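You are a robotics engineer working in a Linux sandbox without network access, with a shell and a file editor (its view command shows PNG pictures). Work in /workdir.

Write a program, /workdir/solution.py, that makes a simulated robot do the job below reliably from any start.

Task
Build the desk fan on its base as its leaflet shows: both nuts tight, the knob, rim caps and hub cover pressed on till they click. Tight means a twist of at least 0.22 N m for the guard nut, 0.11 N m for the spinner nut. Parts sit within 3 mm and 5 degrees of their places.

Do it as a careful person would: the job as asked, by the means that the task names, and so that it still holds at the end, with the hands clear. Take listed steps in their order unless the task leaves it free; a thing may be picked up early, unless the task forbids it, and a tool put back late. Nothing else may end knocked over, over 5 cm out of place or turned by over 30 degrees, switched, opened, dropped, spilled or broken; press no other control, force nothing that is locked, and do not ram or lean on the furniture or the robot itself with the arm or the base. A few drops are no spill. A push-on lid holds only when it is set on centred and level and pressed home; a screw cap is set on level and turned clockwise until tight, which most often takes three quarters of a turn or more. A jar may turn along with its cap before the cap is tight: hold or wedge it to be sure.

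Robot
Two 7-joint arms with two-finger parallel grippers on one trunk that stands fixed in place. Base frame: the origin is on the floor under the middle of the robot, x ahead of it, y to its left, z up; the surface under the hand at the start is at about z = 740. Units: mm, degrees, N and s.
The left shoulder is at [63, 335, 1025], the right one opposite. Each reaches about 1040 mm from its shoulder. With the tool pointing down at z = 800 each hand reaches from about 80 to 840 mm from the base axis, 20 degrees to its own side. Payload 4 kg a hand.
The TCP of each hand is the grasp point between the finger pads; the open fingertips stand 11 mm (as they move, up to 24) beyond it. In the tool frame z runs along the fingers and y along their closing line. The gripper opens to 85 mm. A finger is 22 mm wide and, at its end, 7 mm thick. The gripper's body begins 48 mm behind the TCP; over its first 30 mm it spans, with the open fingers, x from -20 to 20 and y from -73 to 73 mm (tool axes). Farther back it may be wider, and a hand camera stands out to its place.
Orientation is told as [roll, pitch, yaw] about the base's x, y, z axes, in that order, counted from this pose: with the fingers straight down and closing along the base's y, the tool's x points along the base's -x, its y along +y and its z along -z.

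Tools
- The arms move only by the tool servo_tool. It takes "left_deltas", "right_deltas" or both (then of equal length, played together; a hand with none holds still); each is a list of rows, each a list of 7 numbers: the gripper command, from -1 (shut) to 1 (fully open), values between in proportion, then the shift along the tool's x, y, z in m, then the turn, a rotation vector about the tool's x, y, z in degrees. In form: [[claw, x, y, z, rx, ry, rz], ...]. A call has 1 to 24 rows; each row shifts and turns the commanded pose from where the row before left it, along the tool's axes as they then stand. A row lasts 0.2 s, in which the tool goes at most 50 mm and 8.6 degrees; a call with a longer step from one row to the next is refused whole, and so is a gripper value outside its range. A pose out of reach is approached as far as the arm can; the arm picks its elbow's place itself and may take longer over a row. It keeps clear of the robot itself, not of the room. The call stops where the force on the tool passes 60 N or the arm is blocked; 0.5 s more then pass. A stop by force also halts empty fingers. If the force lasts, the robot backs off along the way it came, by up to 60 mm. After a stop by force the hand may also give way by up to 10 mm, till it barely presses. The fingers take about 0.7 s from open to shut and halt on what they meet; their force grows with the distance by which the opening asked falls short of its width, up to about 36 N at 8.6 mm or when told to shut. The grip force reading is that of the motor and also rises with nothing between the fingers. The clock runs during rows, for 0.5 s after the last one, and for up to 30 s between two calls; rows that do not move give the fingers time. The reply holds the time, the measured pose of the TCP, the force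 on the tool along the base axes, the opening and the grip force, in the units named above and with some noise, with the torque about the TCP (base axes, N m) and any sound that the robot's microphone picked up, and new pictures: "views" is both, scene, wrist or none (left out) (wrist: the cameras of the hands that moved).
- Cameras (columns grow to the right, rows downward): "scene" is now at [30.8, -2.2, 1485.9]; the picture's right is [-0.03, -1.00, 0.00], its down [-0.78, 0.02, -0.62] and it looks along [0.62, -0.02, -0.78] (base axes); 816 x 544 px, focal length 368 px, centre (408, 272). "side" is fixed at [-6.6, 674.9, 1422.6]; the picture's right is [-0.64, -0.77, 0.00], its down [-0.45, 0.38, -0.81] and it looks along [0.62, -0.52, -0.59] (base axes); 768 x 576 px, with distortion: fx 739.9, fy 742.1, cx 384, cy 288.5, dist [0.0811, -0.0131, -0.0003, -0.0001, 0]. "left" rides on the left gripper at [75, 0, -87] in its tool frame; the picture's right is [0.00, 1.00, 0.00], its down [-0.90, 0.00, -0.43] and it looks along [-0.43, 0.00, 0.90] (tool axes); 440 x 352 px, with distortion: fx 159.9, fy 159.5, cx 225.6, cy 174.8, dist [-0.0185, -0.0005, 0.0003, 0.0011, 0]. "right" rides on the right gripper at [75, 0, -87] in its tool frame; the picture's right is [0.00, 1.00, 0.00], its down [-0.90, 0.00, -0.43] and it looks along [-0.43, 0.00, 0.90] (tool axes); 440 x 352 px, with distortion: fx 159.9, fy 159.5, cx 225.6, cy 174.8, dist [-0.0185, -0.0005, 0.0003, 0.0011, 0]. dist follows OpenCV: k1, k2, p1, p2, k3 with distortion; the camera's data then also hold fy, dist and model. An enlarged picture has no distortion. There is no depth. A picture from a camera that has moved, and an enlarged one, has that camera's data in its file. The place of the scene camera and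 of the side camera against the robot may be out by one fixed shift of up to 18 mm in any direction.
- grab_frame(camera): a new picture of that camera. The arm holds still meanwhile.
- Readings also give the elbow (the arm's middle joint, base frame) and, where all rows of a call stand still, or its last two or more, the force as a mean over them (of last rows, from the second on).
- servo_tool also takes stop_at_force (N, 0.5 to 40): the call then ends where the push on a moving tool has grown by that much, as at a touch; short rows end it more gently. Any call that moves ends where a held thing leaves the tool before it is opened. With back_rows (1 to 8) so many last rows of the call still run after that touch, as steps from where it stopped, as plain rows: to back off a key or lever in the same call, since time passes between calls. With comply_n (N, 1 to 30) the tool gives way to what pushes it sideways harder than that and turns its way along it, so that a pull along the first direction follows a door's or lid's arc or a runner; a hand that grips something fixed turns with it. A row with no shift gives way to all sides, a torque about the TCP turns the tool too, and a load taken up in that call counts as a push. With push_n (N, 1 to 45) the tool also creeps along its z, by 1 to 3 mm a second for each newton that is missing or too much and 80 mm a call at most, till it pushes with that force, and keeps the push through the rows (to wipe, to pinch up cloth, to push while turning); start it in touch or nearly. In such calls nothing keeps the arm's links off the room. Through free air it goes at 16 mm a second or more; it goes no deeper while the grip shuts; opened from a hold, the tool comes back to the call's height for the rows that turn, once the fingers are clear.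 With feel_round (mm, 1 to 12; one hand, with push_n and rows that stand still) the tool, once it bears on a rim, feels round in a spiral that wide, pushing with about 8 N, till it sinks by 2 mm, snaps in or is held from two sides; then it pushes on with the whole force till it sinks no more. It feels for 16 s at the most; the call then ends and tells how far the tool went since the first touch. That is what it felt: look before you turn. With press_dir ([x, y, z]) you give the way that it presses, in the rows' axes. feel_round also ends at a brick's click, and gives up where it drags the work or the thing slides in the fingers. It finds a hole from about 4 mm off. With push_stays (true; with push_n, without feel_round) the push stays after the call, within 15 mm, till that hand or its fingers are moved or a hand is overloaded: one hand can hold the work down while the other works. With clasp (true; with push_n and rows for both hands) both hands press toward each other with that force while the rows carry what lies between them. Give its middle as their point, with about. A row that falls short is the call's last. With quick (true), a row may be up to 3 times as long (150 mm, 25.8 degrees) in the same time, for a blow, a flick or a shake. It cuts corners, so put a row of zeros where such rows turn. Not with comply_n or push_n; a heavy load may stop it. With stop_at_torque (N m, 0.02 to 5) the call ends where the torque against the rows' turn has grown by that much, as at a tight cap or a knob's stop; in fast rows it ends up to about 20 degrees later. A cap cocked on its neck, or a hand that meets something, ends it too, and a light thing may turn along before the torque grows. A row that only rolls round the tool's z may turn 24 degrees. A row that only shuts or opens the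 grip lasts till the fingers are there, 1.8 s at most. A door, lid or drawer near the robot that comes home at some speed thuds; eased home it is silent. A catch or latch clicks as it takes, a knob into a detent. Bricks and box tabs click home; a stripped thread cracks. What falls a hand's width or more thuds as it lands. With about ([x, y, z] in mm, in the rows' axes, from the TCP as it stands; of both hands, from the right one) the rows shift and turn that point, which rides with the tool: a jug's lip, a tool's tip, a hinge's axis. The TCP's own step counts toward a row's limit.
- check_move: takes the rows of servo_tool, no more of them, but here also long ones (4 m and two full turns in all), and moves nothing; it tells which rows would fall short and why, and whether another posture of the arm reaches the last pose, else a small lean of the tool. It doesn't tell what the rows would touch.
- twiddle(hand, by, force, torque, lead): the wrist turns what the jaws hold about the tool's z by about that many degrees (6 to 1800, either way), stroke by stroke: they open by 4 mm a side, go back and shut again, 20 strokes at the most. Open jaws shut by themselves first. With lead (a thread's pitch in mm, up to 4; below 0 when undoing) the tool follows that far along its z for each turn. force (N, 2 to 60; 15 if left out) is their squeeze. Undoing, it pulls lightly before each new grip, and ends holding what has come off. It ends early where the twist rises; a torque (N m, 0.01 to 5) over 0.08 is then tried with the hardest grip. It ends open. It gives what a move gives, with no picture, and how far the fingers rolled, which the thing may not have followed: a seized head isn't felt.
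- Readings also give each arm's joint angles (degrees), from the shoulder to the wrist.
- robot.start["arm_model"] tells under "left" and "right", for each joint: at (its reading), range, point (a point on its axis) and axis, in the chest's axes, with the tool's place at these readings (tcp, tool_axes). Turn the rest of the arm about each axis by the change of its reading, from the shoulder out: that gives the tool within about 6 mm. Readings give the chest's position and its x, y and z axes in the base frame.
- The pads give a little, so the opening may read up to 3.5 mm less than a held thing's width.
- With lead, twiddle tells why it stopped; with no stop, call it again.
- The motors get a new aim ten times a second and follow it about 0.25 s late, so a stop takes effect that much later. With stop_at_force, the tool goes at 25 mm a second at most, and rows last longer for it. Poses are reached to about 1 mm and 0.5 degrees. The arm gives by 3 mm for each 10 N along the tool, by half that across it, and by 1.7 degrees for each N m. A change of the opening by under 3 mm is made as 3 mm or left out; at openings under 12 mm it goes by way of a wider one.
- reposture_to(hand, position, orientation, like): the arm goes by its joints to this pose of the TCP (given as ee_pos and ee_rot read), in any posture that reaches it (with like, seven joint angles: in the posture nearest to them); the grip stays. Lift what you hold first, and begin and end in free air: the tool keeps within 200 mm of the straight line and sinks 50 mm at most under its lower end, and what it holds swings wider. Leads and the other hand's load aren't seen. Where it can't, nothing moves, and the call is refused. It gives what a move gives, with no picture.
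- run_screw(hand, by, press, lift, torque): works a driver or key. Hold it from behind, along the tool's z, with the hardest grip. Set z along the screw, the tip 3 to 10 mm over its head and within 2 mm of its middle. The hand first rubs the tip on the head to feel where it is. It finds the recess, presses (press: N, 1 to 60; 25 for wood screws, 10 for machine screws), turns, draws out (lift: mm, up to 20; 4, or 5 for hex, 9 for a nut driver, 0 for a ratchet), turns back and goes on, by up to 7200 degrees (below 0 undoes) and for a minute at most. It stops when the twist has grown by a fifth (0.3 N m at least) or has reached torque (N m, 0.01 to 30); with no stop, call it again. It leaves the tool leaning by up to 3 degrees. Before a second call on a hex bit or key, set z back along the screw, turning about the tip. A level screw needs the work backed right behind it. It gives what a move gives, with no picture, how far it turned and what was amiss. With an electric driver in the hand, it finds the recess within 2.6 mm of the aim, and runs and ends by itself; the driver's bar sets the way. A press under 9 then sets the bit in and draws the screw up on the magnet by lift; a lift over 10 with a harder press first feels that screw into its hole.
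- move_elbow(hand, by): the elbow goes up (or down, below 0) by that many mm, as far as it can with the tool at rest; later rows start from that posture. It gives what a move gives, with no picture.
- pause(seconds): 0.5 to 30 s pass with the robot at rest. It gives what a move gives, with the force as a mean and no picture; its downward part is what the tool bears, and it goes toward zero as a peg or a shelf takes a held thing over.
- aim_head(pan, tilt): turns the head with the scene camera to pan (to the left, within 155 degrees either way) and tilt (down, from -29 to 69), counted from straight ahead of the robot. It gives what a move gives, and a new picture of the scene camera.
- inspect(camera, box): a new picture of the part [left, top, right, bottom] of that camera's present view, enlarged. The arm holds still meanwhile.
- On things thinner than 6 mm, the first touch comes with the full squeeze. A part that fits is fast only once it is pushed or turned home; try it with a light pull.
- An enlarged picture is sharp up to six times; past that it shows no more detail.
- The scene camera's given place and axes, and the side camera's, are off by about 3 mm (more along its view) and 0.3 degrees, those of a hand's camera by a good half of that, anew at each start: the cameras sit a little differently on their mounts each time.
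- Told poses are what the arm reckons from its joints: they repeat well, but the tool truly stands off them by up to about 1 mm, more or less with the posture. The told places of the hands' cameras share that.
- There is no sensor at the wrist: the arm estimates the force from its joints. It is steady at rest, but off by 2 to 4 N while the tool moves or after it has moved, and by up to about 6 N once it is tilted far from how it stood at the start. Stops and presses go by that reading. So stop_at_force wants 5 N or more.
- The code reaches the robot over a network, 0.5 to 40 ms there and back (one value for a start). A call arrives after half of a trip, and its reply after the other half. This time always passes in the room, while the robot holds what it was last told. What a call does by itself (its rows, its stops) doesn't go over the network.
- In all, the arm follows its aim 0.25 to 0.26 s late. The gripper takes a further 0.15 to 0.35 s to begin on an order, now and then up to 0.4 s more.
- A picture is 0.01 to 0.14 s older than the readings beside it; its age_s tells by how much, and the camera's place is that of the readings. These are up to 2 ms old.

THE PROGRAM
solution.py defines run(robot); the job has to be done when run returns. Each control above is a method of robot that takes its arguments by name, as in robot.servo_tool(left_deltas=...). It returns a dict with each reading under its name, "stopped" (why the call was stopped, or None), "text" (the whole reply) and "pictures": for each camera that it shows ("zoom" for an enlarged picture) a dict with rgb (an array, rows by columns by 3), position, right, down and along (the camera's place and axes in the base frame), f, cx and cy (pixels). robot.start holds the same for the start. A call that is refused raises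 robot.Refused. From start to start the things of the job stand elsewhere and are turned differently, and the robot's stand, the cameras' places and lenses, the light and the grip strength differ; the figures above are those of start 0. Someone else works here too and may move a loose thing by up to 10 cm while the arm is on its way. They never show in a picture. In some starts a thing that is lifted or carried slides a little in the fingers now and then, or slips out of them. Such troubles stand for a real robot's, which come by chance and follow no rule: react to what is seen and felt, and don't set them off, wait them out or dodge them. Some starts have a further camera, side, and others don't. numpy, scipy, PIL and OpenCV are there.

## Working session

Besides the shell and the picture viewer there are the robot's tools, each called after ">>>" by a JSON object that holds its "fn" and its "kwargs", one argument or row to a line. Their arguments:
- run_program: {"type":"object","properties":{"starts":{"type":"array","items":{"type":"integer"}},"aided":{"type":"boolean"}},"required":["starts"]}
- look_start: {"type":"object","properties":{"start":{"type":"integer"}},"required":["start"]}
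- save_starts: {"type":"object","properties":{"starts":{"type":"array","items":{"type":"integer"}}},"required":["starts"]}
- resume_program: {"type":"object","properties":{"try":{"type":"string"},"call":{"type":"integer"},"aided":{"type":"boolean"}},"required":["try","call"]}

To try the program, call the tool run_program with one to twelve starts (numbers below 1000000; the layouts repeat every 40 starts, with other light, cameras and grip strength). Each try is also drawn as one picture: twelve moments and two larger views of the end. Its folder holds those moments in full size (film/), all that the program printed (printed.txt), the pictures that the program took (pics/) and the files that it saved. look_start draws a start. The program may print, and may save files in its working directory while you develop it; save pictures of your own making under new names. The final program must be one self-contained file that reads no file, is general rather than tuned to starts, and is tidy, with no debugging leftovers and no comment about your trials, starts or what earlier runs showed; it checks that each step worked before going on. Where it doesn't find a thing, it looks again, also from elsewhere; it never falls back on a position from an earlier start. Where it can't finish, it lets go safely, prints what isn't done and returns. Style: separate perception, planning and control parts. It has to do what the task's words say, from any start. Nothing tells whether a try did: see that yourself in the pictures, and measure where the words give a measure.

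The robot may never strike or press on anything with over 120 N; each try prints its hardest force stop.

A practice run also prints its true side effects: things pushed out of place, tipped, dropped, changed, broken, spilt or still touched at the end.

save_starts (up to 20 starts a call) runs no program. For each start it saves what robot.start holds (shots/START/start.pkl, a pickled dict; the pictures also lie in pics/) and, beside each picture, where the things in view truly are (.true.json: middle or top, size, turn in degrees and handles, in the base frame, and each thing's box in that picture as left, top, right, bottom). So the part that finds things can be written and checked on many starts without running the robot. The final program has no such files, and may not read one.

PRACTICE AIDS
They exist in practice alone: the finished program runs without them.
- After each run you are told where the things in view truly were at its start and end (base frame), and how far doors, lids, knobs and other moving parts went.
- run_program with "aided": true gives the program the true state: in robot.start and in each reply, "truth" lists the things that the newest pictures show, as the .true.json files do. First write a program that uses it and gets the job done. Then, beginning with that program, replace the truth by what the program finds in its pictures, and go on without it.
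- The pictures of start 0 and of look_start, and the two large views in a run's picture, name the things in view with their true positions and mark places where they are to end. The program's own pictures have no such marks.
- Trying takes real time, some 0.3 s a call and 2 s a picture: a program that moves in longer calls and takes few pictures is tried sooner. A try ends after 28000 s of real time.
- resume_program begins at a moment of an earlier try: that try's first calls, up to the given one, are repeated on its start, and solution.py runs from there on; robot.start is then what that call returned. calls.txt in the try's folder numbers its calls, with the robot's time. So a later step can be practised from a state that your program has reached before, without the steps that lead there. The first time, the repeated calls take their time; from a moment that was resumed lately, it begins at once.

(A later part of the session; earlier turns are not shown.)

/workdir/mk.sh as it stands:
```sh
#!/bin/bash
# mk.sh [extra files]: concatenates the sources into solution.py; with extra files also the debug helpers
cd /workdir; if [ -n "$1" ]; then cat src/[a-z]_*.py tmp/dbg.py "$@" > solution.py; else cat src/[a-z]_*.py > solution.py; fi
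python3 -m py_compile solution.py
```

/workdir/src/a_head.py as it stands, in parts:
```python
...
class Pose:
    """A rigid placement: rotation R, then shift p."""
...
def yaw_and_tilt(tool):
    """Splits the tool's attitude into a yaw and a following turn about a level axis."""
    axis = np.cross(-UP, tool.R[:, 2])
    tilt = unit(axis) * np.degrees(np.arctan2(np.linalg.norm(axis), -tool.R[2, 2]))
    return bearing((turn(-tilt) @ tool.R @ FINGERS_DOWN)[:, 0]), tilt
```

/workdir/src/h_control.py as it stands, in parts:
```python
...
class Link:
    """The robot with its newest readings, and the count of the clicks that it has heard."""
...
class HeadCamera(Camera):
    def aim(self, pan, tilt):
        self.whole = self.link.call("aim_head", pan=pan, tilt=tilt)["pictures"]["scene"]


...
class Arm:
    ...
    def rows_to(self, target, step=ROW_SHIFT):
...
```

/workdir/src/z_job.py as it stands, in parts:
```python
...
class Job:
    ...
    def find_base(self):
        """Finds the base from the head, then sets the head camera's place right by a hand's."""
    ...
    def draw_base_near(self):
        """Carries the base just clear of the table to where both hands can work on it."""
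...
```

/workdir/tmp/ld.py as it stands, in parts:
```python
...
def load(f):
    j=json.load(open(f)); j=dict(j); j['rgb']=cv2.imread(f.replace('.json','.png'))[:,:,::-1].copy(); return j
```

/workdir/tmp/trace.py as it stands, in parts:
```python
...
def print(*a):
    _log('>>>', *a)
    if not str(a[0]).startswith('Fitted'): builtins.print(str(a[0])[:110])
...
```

```bash
cd /workdir && cat src/g_plan.py tmp/trace.py tmp/dbg.py
```

```text
# ============================================================================
# Planning: the leaflet's steps, what stands where, and how the hands take things
# ============================================================================

TRAVEL_Z, HOVER_Z = 985.0, 840.0
FINGER_ROOM = 11.0


class Step:
    """One part onto its host. Heights are those of the part's foot over the table: where it
    meets the fan, where it comes to rest, and where it is once pressed or screwed home."""

    def __init__(self, part, host, mouth, rest, home=None, at=(0, 0, 0), torque=None):
        self.part, self.host, self.at, self.torque = part, host, np.array(at, float), torque
        self.mouth, self.rest, self.home = mouth, rest, home or rest
        self.clicks = home is not None and torque is None


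LEAFLET = [
    Step(KNOB, BASE, 40, 29, home=28.3, at=SPINDLE),
    Step(REAR_GUARD, BASE, 157, 100.2),
    Step(GUARD_NUT, BASE, 157, 110, home=104.2, torque=0.45),
    Step(PROPELLER, BASE, 157, 121),
    Step(SPINNER, BASE, 157, 153, home=147, torque=0.22),
    Step(DOME, REAR_GUARD, 163, 136.2),
    *[Step(RIM_CAP, REAR_GUARD, 152, 143, home=142.2, at=heading(a) * PEG_CIRCLE)
      for a in PEG_ANGLES],
    Step(HUB_COVER, DOME, 183, 171.3, home=170.3),
]


class Thing:
    """A part and where it is."""

    def __init__(self, part, pose):
        self.part, self.pose = part, pose


class World:
    """The table, the loose things on it, and the fan with the parts that it has so far."""

    def __init__(self):
        self.table, self.fan = None, None
        self.built, self.loose = [(BASE, Pose())], []

    def fan_parts(self):
        return [(part, self.fan @ local) for part, local in self.built]

    def fan_bounds(self, margin):
        """Points round the fan, to frame a picture."""
        plate = self.fan([np.r_[corner, 0] + heading(a) * (30 + margin)
                          for corner in PLATE_CORNERS for a in range(0, 360, 45)])
        return np.concatenate([plate, self.fan([[0, 0, BASE.height + margin]]),
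                               *(part.bounds(pose, margin) for part, pose in self.fan_parts()[1:])])

    def parts(self, but=None):
        return self.fan_parts() + [(t.part, t.pose) for t in self.loose if t is not but]

    def seat(self, step, height):
        """The pose of a step's part, at this height over the table."""
        host = self.fan @ next(local for part, local in self.built if part is step.host)
        return Pose.level(np.r_[host(step.at)[:2], TABLE_Z + height], host.yaw + bearing(step.at))

    def heights(self, points, parts):
        """The top of whatever stands on the table at these points."""
        heights = self.table.height(points)
        for part, pose in parts:
            near = np.linalg.norm(points[:, :2] - pose.p[:2], axis=1) < part.radius + 5
            if near.any():
                eye = pose.p + 1e5 * UP
                rays = unit(points[near] - eye)
                tops = eye[2] + first_hit(eye, rays, [(part.cover, pose)])[0] * rays[:, 2]
                heights[near] = np.maximum(heights[near], tops)
        return heights


def hand_hull(width, margin):
    """Points under each piece of a hand that opens round something so wide, in the tool frame."""
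    tip, half = fingertip(width), width / 2
    back = half + FINGER_ROOM / 2
    sheets = [(-38, 38, -38, 38, -75), (58, 102, -20, 20, -75), (30, 78, -47, 47, -138),
              (-46, 46, -46, 46, -170), (-20, 20, -back - 42, back + 42, tip - 52)]
    for reach, thick, z in ((11, 7, tip), (14, 15, tip - 18), (15, 27, tip - 34)):
        sheets += [(-reach, reach, half + margin, back + thick, z),
                   (-reach, reach, -back - thick, -half - margin, z)]
    return np.array([[(x, y, z + (0.5 if z == tip else margin))
                      for x in np.linspace(x0 - margin, x1 + margin, 7)
                      for y in np.linspace(y0 - margin, y1 + margin, 7)]
                     for x0, x1, y0, y1, z in sheets])


def crowding(world, parts, tools, width):
    """For each tool pose, a cost that grows as the hand comes near other things."""
    costs = np.zeros(len(tools))
    for margin, weight in ((0, 20), (3, 4), (9, 1)):
        hull = hand_hull(width, margin)
        points = np.array([tool(hull) for tool in tools])
        hits = (world.heights(points.reshape(-1, 3), parts).reshape(points.shape[:3])
                > points[..., 2])
        costs += weight * (hits.any(2) + 2 * hits.mean(2)).sum(1)
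    return costs


class Reach:
    """Where an arm can put its tool, from the robot's model of it."""

    def __init__(self, model, chest):
        joints = np.array(model["point"])
        self.shoulder = chest + joints[1]
        self.length = np.linalg.norm(joints[[3, 5]] - joints[[1, 3]], axis=1).sum() - 14
        self.hand = np.linalg.norm(model["tcp"] - joints[5])

    def outward(self, point):
        return unit((point - self.shoulder) * [1, 1, 0])

    def distance(self, point):
        return float(np.linalg.norm((point - self.shoulder)[:2]))

    def shortfall(self, tool):
        """How much nearer to the shoulder the wrist would have to be."""
        wrist = tool([0, 0, -self.hand])
        level = np.sqrt(max(self.length ** 2 - (wrist - self.shoulder)[2] ** 2, 0))
        return max(self.distance(wrist) - level, 0.0)

    def drawn_in(self, tool):
        return tool.shifted(-self.outward(tool.p) * self.shortfall(tool))

    def over(self, point, z, roll=0.0, yaw=None):
        """Fingers down over a point, at a yaw or so far from the middle of the last joint's range."""
        yaw = bearing(self.outward(point)) + 180 + roll if yaw is None else yaw
        return self.drawn_in(tool_pose([*point[:2], z], yaw))

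    def leant(self, tool, pivot):
        """The pose, with the wrist leant toward the shoulder about a pivot till it is in reach."""
        axis = np.cross(self.outward(tool.p), UP)
        for angle in np.arange(0, 30.1, 1.0):
            swing = turn(axis * angle)
            leant = Pose(pivot + swing @ (tool.p - pivot) + UP * 0.2 * angle, swing @ tool.R)
            if not self.shortfall(leant):
                break
        return leant

    def strain(self, tool):
        """A cost for a pose out of reach, or near the end of the last joint's range."""
        roll = abs(wrap(bearing(tool.R[:, 0]) - bearing(self.outward(tool.p))))
        return 5 * self.shortfall(tool) + roll / 120 + max(roll - 135, 0) ** 2 / 40


def plan_grip(world, reach, thing, offset=0.0):
    """The tool pose that takes a thing best; its middle lies offset from the pads' middle."""
    part, pose = thing.part, thing.pose
    holds = part.holds or [Pose.level((0, 0, 0), yaw) for yaw in range(0, 360, 10)]
    over_rim = RIM_Z + 1.5 - pose.p[2]
    tips = [part.tips] + ([over_rim] if part.tips < over_rim < part.height - 3 else [])
    tools, costs = [], []
    for height in tips:
        for hold in holds:
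            between = pose(hold.p + UP * height)
            tool = tool_pose(between + UP * fingertip(part.width), pose.yaw + hold.yaw)
            tool = reach.leant(tool @ Pose((offset, 0, 0)), between)
            tools.append(tool)
            askew = abs(tool.R[2, 1]) * max(part.width, 30)
            sag = 3 * abs(tool.R[:, 0] @ pose.R[:, 0]) if part is BASE else 0
            costs.append(reach.strain(tool) + 3 * askew + 40 * (1 + tool.R[2, 2]) + sag
                         + 1.0 * (height - part.tips))
    others = [(other, at) for other, at in world.parts(but=thing) if other is not BASE
              or part is not BASE]
    return tools[np.argmin(costs + crowding(world, others, tools, part.width))]


def expected_grasp(tool, thing):
    """A thing's pose in the tool's frame, once the pads have centred and squared it."""
    part, grasp = thing.part, tool.inverse() @ thing.pose
    axis = unit(grasp.R[:, 2] * [1, 0, 1])
    along = grasp.R[:, 0] if part.period else np.array([-1.0, 0.0, 0.0])
    across = unit(np.cross(axis, along))
    foot = grasp.p if part.holds else grasp.p * [1, 0, 1]
    return Pose(foot, np.stack([np.cross(across, axis), across, axis], 1))


def plan_placing(world, reach, part, grasp, seat, lift=25.0):
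    """The turn of a seat at which a held part goes onto it best, and the cost of that."""
    seats = [seat @ Pose.level((0, 0, 0), yaw) for yaw in np.arange(0, 360, part.period or 15)]
    tools = [turned @ grasp.inverse() for turned in seats]
    costs = crowding(world, world.parts(), tools, part.width)
    costs += [reach.strain(tool.shifted(UP * lift)) + reach.distance(tool.p) / 200
              for tool in tools]
    return seat.inverse() @ seats[costs.argmin()], costs.min()


def plan_offset(world, reach, step):
    """A rim cap is held at that edge of the pads which will face the fan."""
    if step.part is not RIM_CAP:
        return 0.0
    height = step.part.tips + fingertip(step.part.width)
    seat = world.seat(step, step.rest)
    return min((4.5, -4.5), key=lambda offset: plan_placing(
        world, reach, step.part, Pose((-offset, 0, height), FINGERS_DOWN), seat)[1])


def plan_lookout(reach, part, grasp, tool):
    """A pose high over the seat from which the held part leaves the fan in sight."""
    high = Pose([*tool.p[:2], TRAVEL_Z], tool.R)
    if part.radius < 30:
        return reach.drawn_in(high)
    sides = (np.sign(grasp.p[1]),) if part.holds else (1, -1)
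    aside = [reach.drawn_in(high @ Pose((-30, side * (part.radius + 30), 0))) for side in sides]
    return min(aside, key=lambda pose: reach.distance(pose.p))


def plan_press_way(world, reach, step):
    """Down, leant against the arm's own give and toward the shaft, so the fan does not rock."""
    seat = world.seat(step, 0).p
    return -UP - 0.1 * reach.outward(seat) + 0.1 * (world.fan.p - seat) / PEG_CIRCLE * (step.part is RIM_CAP)


def plan_clear_spot(world, reach, part, near):
    """Flat room for a part and the hand that takes it, as near to a point as there is any."""
    ring = np.array([heading(a) * share for a in range(0, 360, 20) for share in (0.4, 0.7, 1)])
    spots = np.array([(x, y, TABLE_Z) for x in range(280, 760, 20) for y in range(-560, 561, 20)],
                     float)
    around = (spots[:, None] + ring * (part.radius + 35)).reshape(-1, 3)
    heights = world.heights(around, world.parts()).reshape(len(spots), -1)
    distances = np.array([reach.distance(spot) for spot in spots])
    costs = (100 * np.ptp(heights, axis=1) + 100 * (heights.max(1) > TRAY_Z)
             + 10 * np.clip(np.abs(distances - 480) - 160, 0, None)
             + 10 * np.clip(210 - np.linalg.norm(spots - world.fan.p, axis=1), 0, None)
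             + np.linalg.norm((spots - near)[:, :2], axis=1))
    spot = spots[costs.argmin()]
    return np.r_[spot[:2], world.table.ground(spot)]


def plan_base_shift(world, reaches):
    """A shift over free table that brings the base well within the reach of both hands."""
    def outline(margin):
        return world.fan([np.r_[corner, 0] + heading(a) * (30 + margin)
                          for corner in PLATE_CORNERS for a in range(0, 360, 30)]
                         + [(x, side * (61.5 + margin), 0) for x in (0, 31, 62) for side in (1, -1)])

    loose = [(thing.part, thing.pose) for thing in world.loose]
    shifts = [np.array([x, y, 0.0]) for x in range(0, -330, -10) for y in range(-100, 101, 10)]

    def cost(shift):
        shaft = world.fan.p + shift
        way = np.concatenate([outline(3) + share * shift for share in np.linspace(0.1, 1, 10)])
        on_the_way = world.heights(way, loose)
        return (30 * ((on_the_way > TABLE_Z) & (on_the_way < CLUTTER_Z)).sum()
                + 200 * (world.heights(outline(8) + shift, loose) > TABLE_Z).sum()
                + 20 * (world.table.height(outline(25) + shift) == CLUTTER_Z).sum()
                + sum(2 * max(reach.distance(shaft) - 580, 0) for reach in reaches)
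                + sum(2 * max(190 - np.linalg.norm((pose.p - shaft)[:2]), 0) for _, pose in loose)
                + 0.1 * np.linalg.norm(shift) + 10 * shift.any())

    return min(shifts, key=cost)


def plan_steadying(world, reach):
    """A leant pose whose shut fingertips rest on the base's plate, clear of the other hand."""
    side = np.sign(world.fan.inverse()(reach.shoulder)[1])
    spot = world.fan([100, side * 41, 28.2])
    tools, costs = [], []
    for swing in (-15, 0, 15, 30, 45):
        outward = world.fan.yaw + side * (90 - swing)
        for lean in (40, 50):
            for roll in (0, 60, -60, 90, -90):
                tool = tool_pose(spot, outward, lean) @ Pose((0, 0, -fingertip(0)), turn(UP * roll))
                tools.append(tool)
                hull = tool(hand_hull(0, 0).reshape(-1, 3)) - world.fan.p
                swept = (np.linalg.norm(hull[:, :2], axis=1) < 125) & (hull[:, 2] > 160)
                cramped = max(330 - np.linalg.norm(tool([0, 0, -reach.hand]) - reach.shoulder), 0)
                costs.append(5 * reach.shortfall(tool) + swept.sum() + cramped / 3
                             + abs(roll) / 60 + abs(swing - 15) / 30)
    raised = [tool.shifted(UP * 14) for tool in tools]
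    return tools[np.argmin(costs + crowding(world, world.parts(), raised, 0))]


# ---------------- development trace (never part of the final file)
import os, time, traceback, pickle
np.set_printoptions(suppress=True, precision=1, linewidth=200)
_T = dict(link=None, n=0)
import builtins
_F = open('trace.txt', 'w', buffering=1)
def _log(*a): builtins.print(f"[{_T['link'].reading['clock']:6.1f} #{_T.get('calls',0)}]", *a, file=_F)
def print(*a):
    _log('>>>', *a)
    if not str(a[0]).startswith('Fitted'): builtins.print(str(a[0])[:110])
def _truth(part, pose):
    tp = true_poses(_T['link'].reading.get('truth') or [], part)
    if not tp: return ''
    t = min(tp, key=lambda t: np.linalg.norm(t.p - pose.p))
    tilt = [u['tilt'] for u in _T['link'].reading['truth'] if u['name'] == TRUE_NAMES.get(part.name, part.name) and np.linalg.norm(np.array(u['centre'][:2]) - t.p[:2]) < 40]
    return f"err {(pose.p - t.p)}" + (f" TRUETILT {tilt[0]}" if tilt and tilt[0] else '') + (f" yaw {wrap(pose.yaw - t.yaw, part.period):.1f}" if part.period else '')
_call = Link.call
def call(self, tool, **kw):
    _T['link'] = self; _T['calls'] = _T.get('calls', 0) + 1
    r = _call(self, tool, **kw)
    side = 'left' if 'left_deltas' in kw or kw.get('hand') == 'left' else 'right'
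    if r.get('stopped') or r.get('heard') or tool == 'twiddle':
        _log('  ', tool, side, 'touch' if 'as much as was asked' in str(r.get('stopped')) else str(r.get('stopped'))[:90], r.get('heard') or '', '| p', np.array(r[side + '_ee_pos']), 'F', np.array(r[side + '_wrist_force']), 'w', r[side + '_gripper_width'], *([r.get('fingers rolled'), r.get('strokes')] if tool == 'twiddle' else []))
    return r
Link.call = call
def _wrap_fit(name):
    f = globals()[name]
    def g(view, what, *a, **k):
        depth = _T.get('depth', 0); _T['depth'] = depth + 1; t0 = time.process_time()
        pose, s = f(view, what, *a, **k)
        _T['depth'] = depth
        if depth == 0:
            model = what if isinstance(what, Model) else Model.of(BASE) if name == 'locate_base' else Model.of(what, a[-1])
            start = what if name == 'locate_base' else a[0]
            part = model.members[0][0]; _T['n'] += 1; tag = f"o{_T['n']:03d}_{name}_{part.name.replace(' ', '_')}"
            _log('  ', tag, show(pose), f"s {s:.2f} moved {pose.p - start.p}", _truth(part, pose), f"cpu {time.process_time() - t0:.1f}")
            overlay(view, model, pose, tag, 1.0)
            if name == 'locate_held':
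                fp, fs = fit_pose([view], model, pose, FREE); _log('      free', fp.p - pose.p, f"tilt {fp.tilt:.1f} s {fs:.2f}")
            pickle.dump(dict(name=name, picture=view.picture, pose=(view.pose.p, view.pose.R), gains=view.rgb.sum((0, 1)) / view.picture['rgb'].sum((0, 1)), start=(start.p, start.R), fit=(pose.p, pose.R), support=s,
                members=[(q.name, l.p, l.R) for q, l in model.members], near=[(q.name, l.p, l.R) for q, l in model.near], hand=[(h.p, h.R) for _, h in view.screens], truth=_T['link'].reading.get('truth'),
                widths=[_T['link'].reading[k + '_gripper_width'] for k in ('left', 'right')], tools=[_T['link'].reading[k + '_ee_pos'] for k in ('left', 'right')]) | dict(picture={k: v for k, v in view.picture.items() if k != 'rgb'}, png=cv2.imencode('.jpg', view.picture['rgb'], [cv2.IMWRITE_JPEG_QUALITY, 96])[1]), open(tag + '.pkl', 'wb'))
        return pose, s
    globals()[name] = g
for _n in ('locate', 'locate_base', 'locate_held', 'locate_seated', 'locate_turned'): _wrap_fit(_n)
def _wrap_method(cls, name, after=None):
    f = getattr(cls, name)
    def g(self, *a, **k):
        if _T['link'] and not after: _log(name, *[getattr(x, 'side', None) or getattr(getattr(x, 'part', None), 'name', '') for x in a])
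        r = f(self, *a, **k)
        if after: after(self, r, *a, **k)
        return r
    setattr(cls, name, g)
for _n in ('find_base', 'draw_base_near', 'calibrate', 'take', 'set_down', 'put_on', 'press', 'steady', 'screw', 'free_hands', 'survey'): _wrap_method(Job, _n)
_wrap_method(Job, 'calibrate', lambda s, r, arm: _log('   mount', arm.camera.mount.p, rotvec_of(arm.camera.mount.R).round(2).tolist(), show(s.world.fan), _truth(BASE, s.world.fan), 'gains', arm.camera.gains.round(2).tolist()))
_wrap_method(Job, 'find_base', lambda s, r: _log('   head mount', s.head.mount.p))
_wrap_method(Job, 'spot_loose', lambda s, r, v: _log('   loose', [(t.part.name, t.pose.p[:2].round().tolist()) for t in s.world.loose]))
_wrap_method(Job, 'take', lambda s, r, arm, th, *a: _log('   gripped', arm.pose.p, arm.read('ee_rot'), 'w', arm.opening, 'wrist', round(arm.wrist), 'grasp', arm.grasp.p))
_wrap_method(Arm, 'lower', lambda s, r, t, *a, **k: _log('   lowered', s.side, 'touch', r, 'at', s.pose.p - t.p, 'F', s.read('wrist_force'), 'foot', (s.pose @ s.grasp).p - UP * TABLE_Z if s.held else ''))
_wrap_method(Arm, 'stroke', lambda s, r, *a: _log('   stroke', s.pose.p, 'wrist', round(s.wrist), 'F', s.read('wrist_force'), 'helperF', np.array(s.link.reading[('right' if s.side == 'left' else 'left') + '_wrist_force'])))
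_play = Arm.play
def play(self, rows, **o):
    r = _play(self, rows, **o)
    if abs(self.push) > 12 and not r and not o.get('push_stays') and len(rows) > 2 and not getattr(self, 'held', None) is BASE: _log('   push', self.side, self.read('wrist_force'), 'p', self.pose.p)
    return r
Arm.play = play
_move = Arm.move
def move(self, target, *a):
    n = _T.get('calls', 0); rows = len(self.rows_to(target, *a)) + 1
    _move(self, target, *a)
    if _T['calls'] - n > (rows + 23) // 24: _log('   (move repeated)', self.side, target.p, 'wrist', round(self.wrist))
Arm.move = move


def overlay(view, model, pose, name=None, scale=1.5):
    o=Outline(view,model,pose)
    im=cv2.resize((255*np.clip(view.rgb[:,:,::-1]/255.,0,1)**0.7).astype(np.uint8),None,fx=scale,fy=scale,interpolation=cv2.INTER_CUBIC)
    if len(o.points):
        off,st=o.find(pose,4)
        for u,d,s in zip(view.project(pose(o.points)),off,st):
            cv2.circle(im,tuple(np.round(((u+.5)*scale-.5)*16).astype(int)),14,(0,255,0) if s>0 and abs(d)<2 else (0,0,255),-1,cv2.LINE_AA,4)
    if name: cv2.imwrite(name+'.jpg',im)
    return im
def show(p): return f"{p.p.round(1)} yaw {p.yaw:.1f} tilt {p.tilt:.1f}"
TRUE_NAMES={'base':'desk fan base','pegged guard':'pegged fan guard','propeller':'fan propeller','domed guard':'domed fan guard','knob':'fan speed knob'}
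def true_poses(things,part):
    out=[]
    for t in things:
        if t['name']==TRUE_NAMES.get(part.name,part.name):
            p=np.r_[t['centre'][:2],t['foot_top_z'][0]]; yaw=t['yaw']
            if part is BASE: yaw-=90; p=p-31*heading(yaw)
            if part is PROPELLER: p=p-8*heading(yaw)
            out.append(Pose.level(p,yaw))
    return out
```

```bash
cd /workdir && ls runs/025_start1 | head; for s in 1 4 8; do echo == $s; grep -n "repeated\|Trouble" runs/025_start$s/trace.txt | cut -c1-150 | head -40; done; head -5 runs/025_start4/calls.txt
```

```text
calls.txt
film
film.png
o001_locate_base_base.jpg
o001_locate_base_base.pkl
o002_locate_base.jpg
o002_locate_base.pkl
o003_locate_base.jpg
o003_locate_base.pkl
o004_locate_base.jpg
== 1
49:[ 161.3 #90] >>> Trouble: the knob does not go onto its seat.
54:[ 181.5 #98]    (move repeated) left [ 330.  480. 1050.] wrist -150
58:[ 188.2 #103]    (move repeated) left [418.4  21.8 985. ] wrist -6
64:[ 203.6 #111]    (move repeated) right [ 276. -142.  985.] wrist -2
91:[ 268.3 #149] >>> Trouble: the left arm does not reach [397. -28. 985.].
94:[ 270.6 #152] >>> Trouble: the left arm does not reach [ 340. -100.  985.].
97:[ 272.9 #155] >>> Trouble: the left arm does not reach [ 340. -100.  985.].
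100:[ 275.1 #158] >>> Trouble: the left arm does not reach [ 340. -100.  985.].
103:[ 277.4 #161] >>> Trouble: the left arm does not reach [ 340. -100.  985.].
106:[ 279.7 #164] >>> Trouble: the left arm does not reach [ 340. -100.  985.].
109:[ 281.9 #167] >>> Trouble: the left arm does not reach [ 340. -100.  985.].
112:[ 284.2 #170] >>> Trouble: the left arm does not reach [ 340. -100.  985.].
116:[ 286.6 #173] >>> Trouble in taking the hands clear: the left arm does not reach [ 340. -100.  985.].
119:[ 288.8 #176] >>> Trouble in taking the hands clear: the left arm does not reach [ 340. -100.  985.].
122:[ 291.1 #179] >>> Trouble in taking the hands clear: the left arm does not reach [ 340. -100.  985.].
== 4
11:[  51.4 #24]    (move repeated) left [ 330.  480. 1050.] wrist -149
44:[ 143.2 #86]    (move repeated) left [620.  359.4 985. ] wrist 2
62:[ 199.6 #113]    (move repeated) left [672. 418. 985.] wrist 2
92:[ 352.1 #155]    (move repeated) right [326.7 -42.8 985. ] wrist 46
100:[ 368.7 #166] >>> Trouble: the propeller is not seen in the fingers.
103:[ 371.5 #168]    (move repeated) right [ 320.6 -159.7  985. ] wrist -2
106:[ 388.6 #175]    (move repeated) right [ 330. -480. 1050.] wrist 129
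114:[ 403.5 #184]    (move repeated) left [ 330.  480. 1050.] wrist -150
162:[ 600.1 #248]    (move repeated) right [326.8 -42.4 985. ] wrist 48
180:[ 653.1 #277]    (move repeated) left [361.1 -41.2 985. ] wrist -66
258:[ 816.3 #381] >>> Trouble: the right arm does not reach [410.  38. 985.].
261:[ 819.0 #383]    (move repeated) right [ 540.2 -140.   985. ] wrist -44
264:[ 836.8 #390]    (move repeated) right [ 330. -480. 1050.] wrist 71
273:[ 860.4 #400]    (move repeated) right [ 534. -142.  985.] wrist -30
278:[ 877.3 #410] >>> Trouble: the right arm does not reach [411.  38. 985.].
281:[ 879.9 #412]    (move repeated) right [ 540.3 -139.9  985. ] wrist -47
284:[ 897.7 #419]    (move repeated) right [ 330. -480. 1050.] wrist 72
297:[ 936.8 #438] >>> Trouble: the right arm does not reach [410.  38. 985.].
300:[ 939.3 #440]    (move repeated) right [ 539.9 -140.   985. ] wrist -46
315:[ 994.6 #465] >>> Trouble: the right arm does not reach [410.  37. 985.].
318:[ 997.1 #467]    (move repeated) right [ 539.7 -140.1  985. ] wrist -45
321:[1014.9 #474]    (move repeated) right [ 330. -480. 1050.] wrist 71
334:[1054.0 #493] >>> Trouble: the right arm does not reach [410.  38. 985.].
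337:[1056.4 #495]    (move repeated) right [ 540.1 -140.   985. ] wrist -46
352:[1112.7 #520] >>> Trouble: the right arm does not reach [410.  38. 985.].
355:[1115.1 #522]    (move repeated) right [ 540.1 -140.   985. ] wrist -46
358:[1132.9 #529]    (move repeated) right [ 330. -480. 1050.] wrist 71
367:[1155.7 #539]    (move repeated) right [ 534. -142.  985.] wrist -30
370:[1167.4 #545] >>> Trouble: the fingers did not get the hub cover.
384:[1214.7 #566] >>> Trouble: the right arm does not reach [411.  38. 985.].
388:[1217.0 #568]    (move repeated) right [ 540.4 -139.9  985. ] wrist -46
== 8
7:[  25.4 #11] >>> Trouble: the left arm does not reach [564.  59. 985.].
9:[  30.5 #14]    (move repeated) left [ 330.  480. 1050.] wrist -71
24:[  90.7 #47]    (move repeated) right [ 330. -480. 1050.] wrist 150
49:[ 153.5 #89]    (move repeated) left [636.  355.4 985. ] wrist -9
61:[ 183.7 #107] >>> Trouble: the pegged guard is not on its seat.
66:[ 194.6 #113]    (move repeated) left [376.6  56.3 985. ] wrist -9
92:[ 254.8 #149]    (move repeated) left [ 330.  480. 1050.] wrist -129
94:[ 272.9 #155]    (move repeated) right [257.6  23.8 816.7] wrist -47
126:[ 444.0 #196]    (move repeated) right [257.2  24.  985. ] wrist 16
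169:[ 652.2 #258]    (move repeated) left [ 330.  480. 1050.] wrist -85
172:[ 655.1 #260]    (move repeated) right [257.5  24.  985. ] wrist 14
174:[ 661.8 #263] >>> Trouble: the domed guard is not where it was.
196:[ 729.7 #296]    (move repeated) right [ 330. -480. 1050.] wrist -50
202:[ 750.8 #307] >>> Trouble: the left arm does not reach [298.   0. 985.].
205:[ 753.1 #310] >>> Trouble: the left arm does not reach [ 278. -136.  985.].
208:[ 755.3 #313] >>> Trouble: the left arm does not reach [ 278. -136.  985.].
211:[ 757.5 #316] >>> Trouble: the left arm does not reach [ 278. -136.  985.].
214:[ 759.7 #319] >>> Trouble: the left arm does not reach [ 278. -136.  985.].
217:[ 762.0 #322] >>> Trouble: the left arm does not reach [ 278. -136.  985.].
220:[ 764.3 #325] >>> Trouble: the left arm does not reach [ 278. -136.  985.].
223:[ 766.5 #328] >>> Trouble: the left arm does not reach [ 278. -136.  985.].
227:[ 768.9 #331] >>> Trouble in taking the hands clear: the left arm does not reach [ 278. -136.  985.].
230:[ 771.2 #334] >>> Trouble in taking the hands clear: the left arm does not reach [ 278. -136.  985.].
233:[ 773.4 #337] >>> Trouble in taking the hands clear: the left arm does not reach [ 278. -136.  985.].
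1 2.4 s servo_tool
2 4.9 s servo_tool
3 5.9 s aim_head
4 6.0 s inspect
5 6.4 s inspect
```

```bash
cd /workdir && sed -n 1,12p runs/025_start8/trace.txt | cut -c1-200; sed -n 1,14p runs/025_start8/calls.txt; cat tmp/x.py | head -40; ls tmp/e2*.py; cat tmp/e24.py 2>/dev/null | head -30
```

```text
[   6.2 #5]    o001_locate_base_base [558.2  67.9 740. ] yaw 171.6 tilt 0.0 s 0.92 moved [ 6.2 -0.1  0. ] err [-3.5  7.3  0. ] yaw -0.4 cpu 0.7
[  13.9 #8]    o002_locate_base [564.3  58.7 740. ] yaw 171.7 tilt 0.0 s 0.90 moved [ 6.2 -9.2 -0. ] err [ 2.6 -2.  -0. ] yaw -0.3 cpu 0.1
[  13.9 #8]    loose [('pegged guard', [636.0, 276.0]), ('domed guard', [634.0, -144.0]), ('propeller', [362.0, -136.0]), ('hub cover', [494.0, -352.0]), ('guard nut', [680.0, 416.0]), ('knob', [470.0
[  13.9 #8]    head mount [ 9.2 -5.2  5. ]
[  13.9 #8] draw_base_near
[  13.9 #8] take left base
[  25.4 #11] >>> Trouble: the left arm does not reach [564.  59. 985.].
[  25.4 #11] free_hands
[  30.5 #14]    (move repeated) left [ 330.  480. 1050.] wrist -71
[  30.5 #14] survey
[  31.5 #17]    o003_locate_base [564.8  58.6 740. ] yaw 171.6 tilt 0.0 s 0.93 moved [ 0.5 -0.1  0. ] err [ 3.1 -2.1  0. ] yaw -0.4 cpu 0.1
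[  31.5 #17]    loose [('pegged guard', [636.0, 276.0]), ('domed guard', [634.0, -144.0]), ('propeller', [362.0, -136.0]), ('hub cover', [494.0, -352.0]), ('guard nut', [680.0, 416.0]), ('knob', [470.
1 2.4 s servo_tool
2 5.1 s servo_tool
3 6.2 s aim_head
4 6.2 s inspect
5 6.6 s inspect
6 13.9 s servo_tool
7 13.9 s inspect
8 13.9 s inspect
9 22.4 s servo_tool
10 23.7 s servo_tool
11 25.4 s servo_tool
12 28.5 s servo_tool
13 29.6 s servo_tool
14 30.5 s servo_tool
np.set_printoptions(suppress=True)
N=[0]
def ov(v,solids,pose,tag):
    N[0]+=1; overlay(v,solids,pose,f'o{N[0]:02d}_{tag}')
def tpose(link,name,k=0):
    t=truth(link,name)[k]
    if 'base' in name:
        yaw=t['yaw']-90; return Pose.level(np.r_[t['centre'][:2],740]-31*heading(yaw),yaw)
    p=np.r_[t['centre'][:2],t['foot_top_z'][0]]
    if 'prop' in name: p=p-8*heading(t['yaw'])
    return Pose.level(p,t['yaw'])
def st(link,*names):
    print('   truth',[(t['name'],t['centre'],t['yaw'],t['tilt'],t['foot_top_z']) for t in link.reading['truth'] if t['name'] in names])
def rep(a,tag=''):
    t=a.link.reading['text'].splitlines()
    print(tag,'t',a.link.reading['clock'],'p',a.pose.p,'rot',a.read('ee_rot'),'F',a.force,'T',a.read('wrist_torque'),'w',a.opening,[l for l in t if not l.startswith(('left','right','chest','head','clock'))])
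def travel(a,tool,z=950):
    if a.aim.p[2]<z-1: a.move(a.aim.shifted(UP*(z-a.aim.p[2])))
    a.move(Pose([tool.p[0],tool.p[1],max(z,tool.p[2])],tool.R))
    if tool.p[2]<z: a.move(tool)
def measure(a,part,pose,reach=4,spread=(3,3,.5,.05,.05,3),screens=(),solids=None,pts=None,turns=(0,)):
    solids=solids or part.solids
    v=a.camera.look(around(pose,part.radius+6,0,part.height) if pts is None else pts,screens)
    s,p=slide_to_fit(v,solids,pose,reach,turns); f=fit_pose([v],solids,p,spread)
    print('  fit',part.name,show(f.pose),round(s,2),round(f.support,2),f.count); ov(v,solids,f.pose,part.name.replace(' ','_')); return f.pose
def pick(a,part,pose,yaw,foot=2.5,width=None):
    width=width or 2*part.radius
    travel(a,tool_pose(pose.p+UP*(part.height+50),yaw))
    pose=measure(a,part,pose)
    a.grip(width+14)
    a.move(tool_pose(pose.p+UP*(foot+fingertip(width)),yaw),step=15)
    a.grip(0); rep(a,'gripped')
    g=a.pose.inverse()@pose
    a.move(a.aim.shifted(UP*50),step=15)
    return inhand(a,part,g)
def inhand(a,part,g):
    p=measure(a,part,a.pose@g,2,(2,2,.7,2,2,2))
    g2=a.pose.inverse()@p; print('  grasp',g.p.round(2),'->',g2.p.round(2),rotvec_of(g2.R@g.R.T).round(2)); return g2
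def tool_for(seat,g,yaw):
    t=seat@g.inverse(); d=wrap(yaw-yaw_and_tilt(t)[0]); return Pose(seat.p,turn(UP*d)@seat.R)@g.inverse()
tmp/e2.py
tmp/e20.py
tmp/e21.py
tmp/e22.py
```

```bash
cd /workdir && cat > tmp/e26.py <<'EOF'

_c2 = Link.call
def call2(self, tool, **kw):
    r = _c2(self, tool, **kw)
    if tool == 'servo_tool':
        s = 'left' if 'left_deltas' in kw else 'right'
        builtins.print(r['clock'], s, len(kw[s + '_deltas']), r[s + '_ee_pos'], r[s + '_ee_rot'], r[s + '_joint angles'], r[s + '_elbow'], [l for l in r['text'].splitlines() if not l.startswith(('left', 'right', 'chest', 'head', 'clock'))])
    return r
Link.call = call2
def run(robot):
    job = Job(robot)
    builtins.print(robot.start['arm_model']['left'])
    job.find_base()
    try:
        job.draw_base_near()
    except Trouble as t:
        builtins.print(t)
    a = job.arms[0]
    builtins.print('aim', a.aim.p, yaw_and_tilt(a.aim))
    tgt = Pose([564, 59, 985], a.aim.R)
    r = robot.check_move(left_deltas=[[float(v) for v in row] for row in a.rows_to(tgt)]); builtins.print(r['text'])
    r = robot.check_move(left_deltas=[[1, 0, 0, 0.03, 0, 0, 0]]); builtins.print(r['text'])
    builtins.print({k: v for k, v in r.items() if k != 'text' and k != 'pictures'})
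EOF
./mk.sh tmp/trace.py tmp/e26.py
```

```text
(no output)
```

>>> {"fn": "run_program", "kwargs": {
  "starts": [8]
}}

```text
start 8: the program crashed; ended at 15 s after 8 calls; force stops 0; side effects: none; picture: runs/026_start8/film.png
truly, at the start (base frame, mm): desk fan base middle [531.0, 65.0, 818.0], turned -98.0 degrees; pegged fan guard middle [630.0, 274.0, 770.0], turned -88.0 degrees; fan propeller middle [357.0, -138.0, 753.0], turned -150.0 degrees; domed fan guard middle [630.0, -141.0, 767.0], turned -174.0 degrees; guard nut middle [679.0, 416.0, 750.0], turned -88.0 degrees; spinner nut middle [609.0, 413.0, 751.0], turned -88.0 degrees; rim cap middle [495.0, 354.0, 751.0], turned -88.0 degrees; rim cap middle [497.0, 304.0, 751.0], turned -88.0 degrees; rim cap middle [499.0, 254.0, 751.0], turned -88.0 degrees; rim cap middle [501.0, 204.0, 751.0], turned -88.0 degrees; hub cover middle [493.0, -350.0, 752.0], turned 165.0 degrees; fan speed knob middle [468.0, 437.0, 752.0], turned 53.0 degrees; fan nuts tray middle [598.0, 313.0, 745.0], turned -88.0 degrees; fan blade tray middle [611.0, -205.0, 745.0], turned -90.0 degrees
truly, at the end (base frame, mm): desk fan base middle [531.0, 65.0, 818.0], turned -98.0 degrees; pegged fan guard middle [630.0, 274.0, 770.0], turned -88.0 degrees; fan propeller middle [357.0, -138.0, 753.0], turned -150.0 degrees; domed fan guard middle [630.0, -141.0, 767.0], turned -174.0 degrees; guard nut middle [679.0, 416.0, 750.0], turned -88.0 degrees; spinner nut middle [609.0, 413.0, 751.0], turned -88.0 degrees; rim cap middle [495.0, 354.0, 751.0], turned -88.0 degrees; rim cap middle [497.0, 304.0, 751.0], turned -88.0 degrees; rim cap middle [499.0, 254.0, 751.0], turned -88.0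 degrees; rim cap middle [501.0, 204.0, 751.0], turned -88.0 degrees; hub cover middle [493.0, -350.0, 752.0], turned 165.0 degrees; fan speed knob middle [468.0, 437.0, 752.0], turned 53.0 degrees; stock card middle [90.0, -567.0, 851.0], turned -176.0 degrees; fan nuts tray middle [598.0, 313.0, 745.0], turned -88.0 degrees; fan blade tray middle [611.0, -205.0, 745.0], turned -90.0 degrees; teal t-shirt middle [864.0, 193.0, 788.0], its own corners (two of the hem, then the upper outer ends) [[770.0, 184.0, 749.0], [874.0, 212.0, 746.0], [783.0, 64.0, 756.0], [795.0, 252.0, 745.0]], the middle of its top edge [974.0, 160.0, 749.0], 12% lying open
{'at': [118.9, -41.92, 80.83, 90.42, 41.54, 95.77, 143.89], 'range': [[-175.0, 175.0], [-126.0, 126.0], [-175.0, 175.0], [2.0, 145.0], [-175.0, 175.0], [-117.0, 117.0], [-175.0, 175.0]], 'point': [[60.0, 330.0, -128.4], [64.7, 327.4, 0.0], [138.2, 447.4, 156.5], [203.0, 566.8, 317.3], [367.5, 441.2, 342.5], [452.7, 379.1, 353.3], [452.6, 378.9, 185.8]], 'axis': [[0.0, 0.0, -1.0], [0.8754, -0.4833, 0.0], [0.3229, 0.5849, 0.7441], [0.4946, 0.566, -0.6596], [0.8045, -0.5852, 0.1011], [0.5882, 0.8087, 0.0002], [0.0005, -0.0001, -1.0]], 'slides': [False, False, False, False, False, False, False], 'tcp': [452.7, 378.9, 43.8], 'tool_axes': [[-1.0, -0.0014, -0.0005], [-0.0014, 1.0, -0.0001], [0.0005, -0.0001, -1.0]]}
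2.4 left 9 [329.6, 480.1, 1050.1] [0.0, -0.3, 59.7] [77.6, -32.2, 72.3, 106.7, 30.9, 84.8, 108.9] [23.1, 546.0, 1384.1] []
5.1 right 11 [329.4, -480.0, 1049.9] [0.2, 0.2, -60.1] [-23.2, 0.7, 6.5, 105.3, -0.4, 74.1, 149.7] [63.4, -336.8, 1446.0] []
13.1 left 24 [559.9, 69.2, 986.0] [0.0, -0.3, -117.2] [175.5, -58.6, 96.3, 65.7, 58.6, 97.3, -124.3] [416.1, 346.1, 1249.8] []
14.2 left 2 [559.7, 69.0, 984.8] [0.3, 0.0, -117.6] [175.3, -60.1, 93.2, 66.4, 61.3, 98.7, -125.4] [421.0, 348.1, 1240.0] []
14.9 left 2 [559.7, 69.1, 984.9] [0.3, 0.0, -117.6] [175.3, -60.1, 93.2, 66.3, 61.3, 98.7, -125.4] [421.0, 348.1, 1240.0] []
Traceback (most recent call last):
  File "solution.py", line 1845, in run
    job.find_base()
    ~~~~~~~~~~~~~^^
  File "solution.py", line 1810, in g
    r = f(self, *a, **k)
  File "solution.py", line 1810, in g
    r = f(self, *a, **k)
  File "solution.py", line 1413, in find_base
    arm.travel(arm.reach.over(world.fan.p, TRAVEL_Z, 90))
    ~~~~~~~~~~^^^^^^^^^^^^^^^^^^^^^^^^^^^^^^^^^^^^^^^^^^^
  File "solution.py", line 1263, in travel
    self.move(target, GENTLY if target.p[2] < TRAVEL_Z - 1 else ROW_SHIFT)
    ~~~~~~~~~^^^^^^^^^^^^^^^^^^^^^^^^^^^^^^^^^^^^^^^^^^^^^^^^^^^^^^^^^^^^^
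  File "solution.py", line 1830, in move
    _move(self, target, *a)
    ~~~~~^^^^^^^^^^^^^^^^^^
  File "solution.py", line 1247, in move
    raise Trouble(f"the {self.side} arm does not reach {target.p.round()}")
<run_path>.Trouble: the left arm does not reach [558.  68. 985.]
```

```bash
cd /workdir
python3 - <<'EOF'
import pickle
for s in range(40):
    d=pickle.load(open(f'shots/{s}/start.pkl','rb'))
    print(s, d['left_joint angles'], d['right_joint angles'], d['left_ee_pos'], d['right_ee_pos'], d['chest position'])
EOF
```

```text
0 [29.7, 28.5, 48.2, 84.8, -21.4, 76.2, -159.8] [19.0, 23.6, -21.5, 76.6, 8.7, 81.3, 139.7] [530.4, 334.5, 1006.2] [453.2, -76.1, 1055.5] [0.1, -0.0, 1024.7]
1 [26.9, 23.7, 53.0, 75.8, -18.7, 89.4, -156.0] [3.6, 18.7, -34.4, 75.8, 10.5, 88.6, 143.2] [508.9, 380.1, 1093.7] [439.9, -135.1, 1108.8] [0.1, 0.1, 1024.7]
2 [-18.0, 30.8, -56.3, 79.4, 25.4, 82.9, 142.5] [7.9, 19.7, -30.6, 75.8, 9.9, 87.1, 142.6] [502.6, 207.5, 1044.3] [443.7, -120.7, 1098.0] [0.1, -0.1, 1024.6]
3 [-9.7, 9.7, -33.5, 89.4, 5.4, 82.4, 155.8] [-8.7, 18.4, -46.8, 81.2, 13.4, 86.1, 142.5] [407.2, 213.5, 1090.2] [431.0, -160.8, 1096.3] [-0.1, -0.1, 1024.8]
4 [-20.7, 23.7, -47.1, 84.9, 17.5, 78.9, 152.9] [-4.1, 30.6, -40.7, 75.8, 19.7, 80.6, 144.2] [483.6, 247.3, 1044.5] [517.9, -165.1, 1030.2] [0.0, -0.1, 1024.8]
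5 [-0.6, 14.7, -31.6, 84.8, 7.7, 82.7, 148.9] [-6.2, 18.1, -43.9, 80.4, 12.5, 86.5, 143.1] [426.7, 170.4, 1084.0] [431.9, -157.1, 1098.4] [0.1, 0.0, 1024.9]
6 [-2.6, 12.1, -29.4, 89.2, 6.0, 80.3, 152.9] [-11.3, 17.9, -47.7, 85.1, 13.2, 82.8, 143.3] [417.2, 192.1, 1074.6] [427.4, -169.9, 1079.5] [-0.1, 0.1, 1024.9]
7 [5.3, 6.9, -13.9, 87.3, 1.6, 85.9, 160.7] [2.8, 33.0, -36.4, 72.2, 19.2, 80.8, 142.3] [403.6, 220.8, 1111.5] [527.7, -130.6, 1021.6] [0.1, 0.1, 1024.9]
8 [118.9, -41.9, 80.8, 90.4, 41.5, 95.8, 143.9] [16.3, 21.2, -23.1, 70.2, 8.2, 90.1, 142.2] [452.8, 378.9, 1068.4] [450.2, -95.3, 1110.1] [-0.1, -0.0, 1024.7]
9 [4.8, 19.3, -32.1, 81.7, 10.2, 82.0, 143.1] [-18.9, 29.1, -50.7, 87.2, 22.9, 74.7, 145.7] [440.2, 132.9, 1070.5] [494.2, -225.8, 1004.7] [-0.0, -0.1, 1024.9]
10 [-41.8, 26.4, -71.3, 87.5, 25.1, 84.1, 149.7] [-1.1, 33.2, -40.2, 75.7, 21.1, 78.4, 141.4] [456.2, 294.9, 1065.2] [524.1, -142.5, 1009.6] [-0.0, -0.0, 1024.8]
11 [135.6, -44.5, 79.6, 87.6, 44.3, 98.9, 128.7] [8.0, 22.3, -32.3, 81.5, 12.0, 79.6, 139.5] [464.9, 280.9, 1073.0] [446.7, -108.9, 1050.3] [-0.1, -0.0, 1024.7]
12 [-48.2, 31.8, -83.1, 89.9, 31.6, 86.4, 144.0] [13.9, 21.8, -26.0, 74.6, 9.4, 85.8, 140.9] [447.1, 309.4, 1060.2] [450.2, -96.7, 1084.6] [0.1, -0.0, 1024.8]
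13 [-6.6, 23.0, -30.1, 83.9, 11.6, 76.3, 155.7] [-9.6, 17.2, -45.6, 83.0, 12.3, 84.9, 144.2] [495.1, 223.1, 1030.5] [427.4, -168.5, 1091.9] [-0.0, -0.1, 1024.8]
14 [-26.8, 34.5, -70.0, 81.9, 32.2, 85.7, 137.9] [-8.0, 18.0, -44.7, 83.8, 12.5, 83.5, 143.4] [492.6, 229.3, 1045.4] [429.3, -162.3, 1082.2] [-0.1, -0.1, 1024.8]
15 [-5.2, 14.7, -35.8, 87.8, 8.6, 80.3, 148.8] [-3.9, 19.9, -43.2, 82.3, 13.6, 83.1, 140.8] [423.7, 179.1, 1071.3] [436.9, -143.7, 1076.3] [-0.1, -0.0, 1024.8]
16 [-37.7, 26.5, -85.7, 86.4, 26.2, 91.2, 132.8] [8.3, 23.3, -32.8, 82.4, 12.6, 78.0, 138.4] [407.0, 215.4, 1104.8] [447.9, -103.6, 1039.2] [-0.1, 0.0, 1024.8]
17 [4.7, 21.8, -35.5, 81.9, 12.6, 80.3, 139.6] [-29.6, 35.3, -71.9, 85.1, 33.5, 83.6, 137.2] [444.3, 118.3, 1056.0] [488.6, -239.4, 1031.7] [0.2, 0.0, 1024.7]
18 [6.0, 32.3, -30.4, 73.5, 16.0, 78.3, 144.3] [-23.9, 31.3, -64.0, 79.2, 28.0, 86.2, 141.8] [528.4, 127.7, 1011.0] [495.3, -225.4, 1060.8] [-0.0, 0.0, 1024.7]
19 [-6.9, 25.8, -36.0, 79.7, 15.1, 79.3, 150.8] [-9.3, 17.4, -45.3, 83.6, 12.3, 84.2, 144.0] [504.6, 201.7, 1039.3] [428.1, -167.7, 1087.7] [0.2, 0.0, 1025.0]
20 [11.6, 20.2, -27.1, 74.3, 9.0, 87.5, 142.5] [-28.9, 22.3, -71.2, 87.7, 21.1, 85.1, 137.3] [445.9, 110.2, 1098.8] [416.1, -195.7, 1082.4] [0.1, 0.1, 1024.7]
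21 [-25.7, 32.4, -67.9, 78.6, 29.7, 88.3, 140.5] [-11.0, 17.3, -47.7, 81.7, 12.8, 86.5, 143.8] [492.8, 229.1, 1067.4] [426.9, -169.8, 1101.0] [-0.0, -0.0, 1024.8]
22 [2.7, 22.2, -37.9, 83.7, 13.7, 78.7, 138.8] [-23.8, 29.3, -59.7, 81.7, 25.2, 83.2, 144.4] [443.5, 121.1, 1046.0] [491.4, -232.2, 1050.2] [-0.0, -0.1, 1024.8]
23 [-14.4, 26.1, -44.2, 82.5, 18.2, 78.7, 149.5] [0.4, 18.1, -35.8, 81.9, 10.5, 83.3, 144.0] [496.5, 220.1, 1035.8] [436.0, -146.7, 1081.3] [0.1, 0.0, 1024.9]
24 [6.7, 33.6, -32.4, 70.9, 17.5, 80.3, 142.3] [-38.0, 32.4, -75.0, 88.0, 31.4, 83.6, 141.5] [531.1, 115.3, 1016.4] [470.1, -274.9, 1042.7] [0.1, -0.2, 1024.8]
25 [-33.8, 22.2, -58.8, 84.8, 19.0, 83.7, 154.7] [15.0, 19.8, -22.0, 74.5, 7.3, 87.0, 143.8] [463.1, 284.2, 1073.9] [446.7, -108.6, 1096.5] [-0.1, 0.1, 1024.8]
26 [-34.7, 18.9, -71.8, 88.8, 18.0, 85.4, 142.3] [-4.8, 19.1, -42.5, 84.2, 12.9, 81.7, 142.1] [405.7, 215.8, 1092.1] [434.1, -152.0, 1070.2] [0.0, 0.0, 1024.9]
27 [-11.4, 29.5, -47.6, 77.5, 21.5, 82.1, 144.7] [-40.0, 33.4, -83.6, 80.2, 33.4, 94.7, 140.6] [508.3, 191.6, 1043.2] [465.3, -281.2, 1099.4] [-0.0, -0.0, 1024.8]
28 [127.9, -39.0, 84.4, 93.4, 38.8, 90.7, 135.7] [22.0, 23.8, -18.3, 72.7, 7.2, 84.6, 140.5] [450.5, 304.0, 1055.3] [455.0, -67.5, 1072.3] [-0.0, -0.1, 1024.9]
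29 [-13.3, 27.6, -43.0, 86.0, 19.2, 74.0, 148.3] [-7.6, 30.5, -44.0, 78.2, 20.9, 79.6, 144.0] [498.6, 216.4, 1005.5] [513.2, -177.1, 1025.1] [-0.2, 0.1, 1024.8]
30 [-22.7, 23.6, -47.2, 88.9, 17.7, 75.3, 153.4] [5.4, 19.4, -32.9, 77.0, 10.3, 86.7, 142.8] [478.2, 258.0, 1024.5] [441.0, -127.4, 1095.7] [0.0, -0.1, 1024.9]
31 [-5.3, 30.9, -42.9, 75.5, 20.7, 81.4, 143.6] [-2.7, 18.5, -40.3, 80.6, 11.9, 85.1, 142.8] [517.0, 166.7, 1034.3] [435.2, -148.7, 1090.3] [0.1, 0.0, 1024.9]
32 [-38.5, 34.9, -76.9, 91.0, 34.3, 81.8, 138.7] [0.9, 20.6, -37.6, 85.0, 12.7, 78.6, 140.8] [468.6, 274.7, 1022.5] [440.1, -133.9, 1050.0] [-0.2, -0.0, 1024.7]
33 [2.7, 17.2, -31.9, 82.1, 9.1, 83.2, 145.5] [-32.2, 30.2, -69.2, 83.0, 28.1, 85.9, 143.6] [435.1, 148.3, 1082.1] [479.3, -257.2, 1062.6] [-0.0, 0.1, 1024.7]
34 [-13.8, 23.0, -38.8, 83.6, 14.5, 78.4, 154.3] [0.6, 33.9, -39.7, 74.4, 21.2, 79.0, 140.7] [489.5, 235.6, 1042.7] [526.2, -133.0, 1008.9] [0.0, 0.0, 1024.9]
35 [141.2, -46.2, 83.3, 87.1, 46.2, 96.8, 126.2] [-13.2, 29.5, -48.8, 79.7, 22.1, 80.5, 144.7] [480.4, 254.6, 1053.3] [505.3, -198.9, 1034.8] [0.0, 0.0, 1024.7]
36 [1.3, 9.3, -21.3, 88.7, 3.4, 82.7, 157.2] [6.5, 19.1, -31.6, 75.2, 9.9, 88.3, 143.0] [410.4, 207.4, 1090.9] [441.6, -127.0, 1106.0] [-0.1, -0.0, 1024.6]
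37 [-26.0, 24.8, -53.6, 86.5, 20.2, 78.8, 151.0] [-26.0, 17.1, -60.7, 89.3, 15.1, 82.4, 144.3] [478.8, 257.5, 1041.0] [412.8, -203.1, 1079.2] [-0.1, -0.0, 1024.7]
38 [-11.0, 27.2, -40.9, 83.8, 17.9, 75.6, 148.8] [-34.9, 30.6, -74.1, 80.6, 29.4, 90.2, 143.3] [501.6, 209.1, 1016.0] [474.7, -265.2, 1084.8] [-0.1, 0.0, 1025.0]
39 [0.8, 21.1, -37.8, 85.5, 12.8, 77.9, 140.4] [-46.0, 36.8, -87.3, 90.7, 36.8, 87.8, 137.8] [440.4, 133.2, 1044.2] [452.6, -300.2, 1047.9] [-0.1, 0.1, 1024.7]
```

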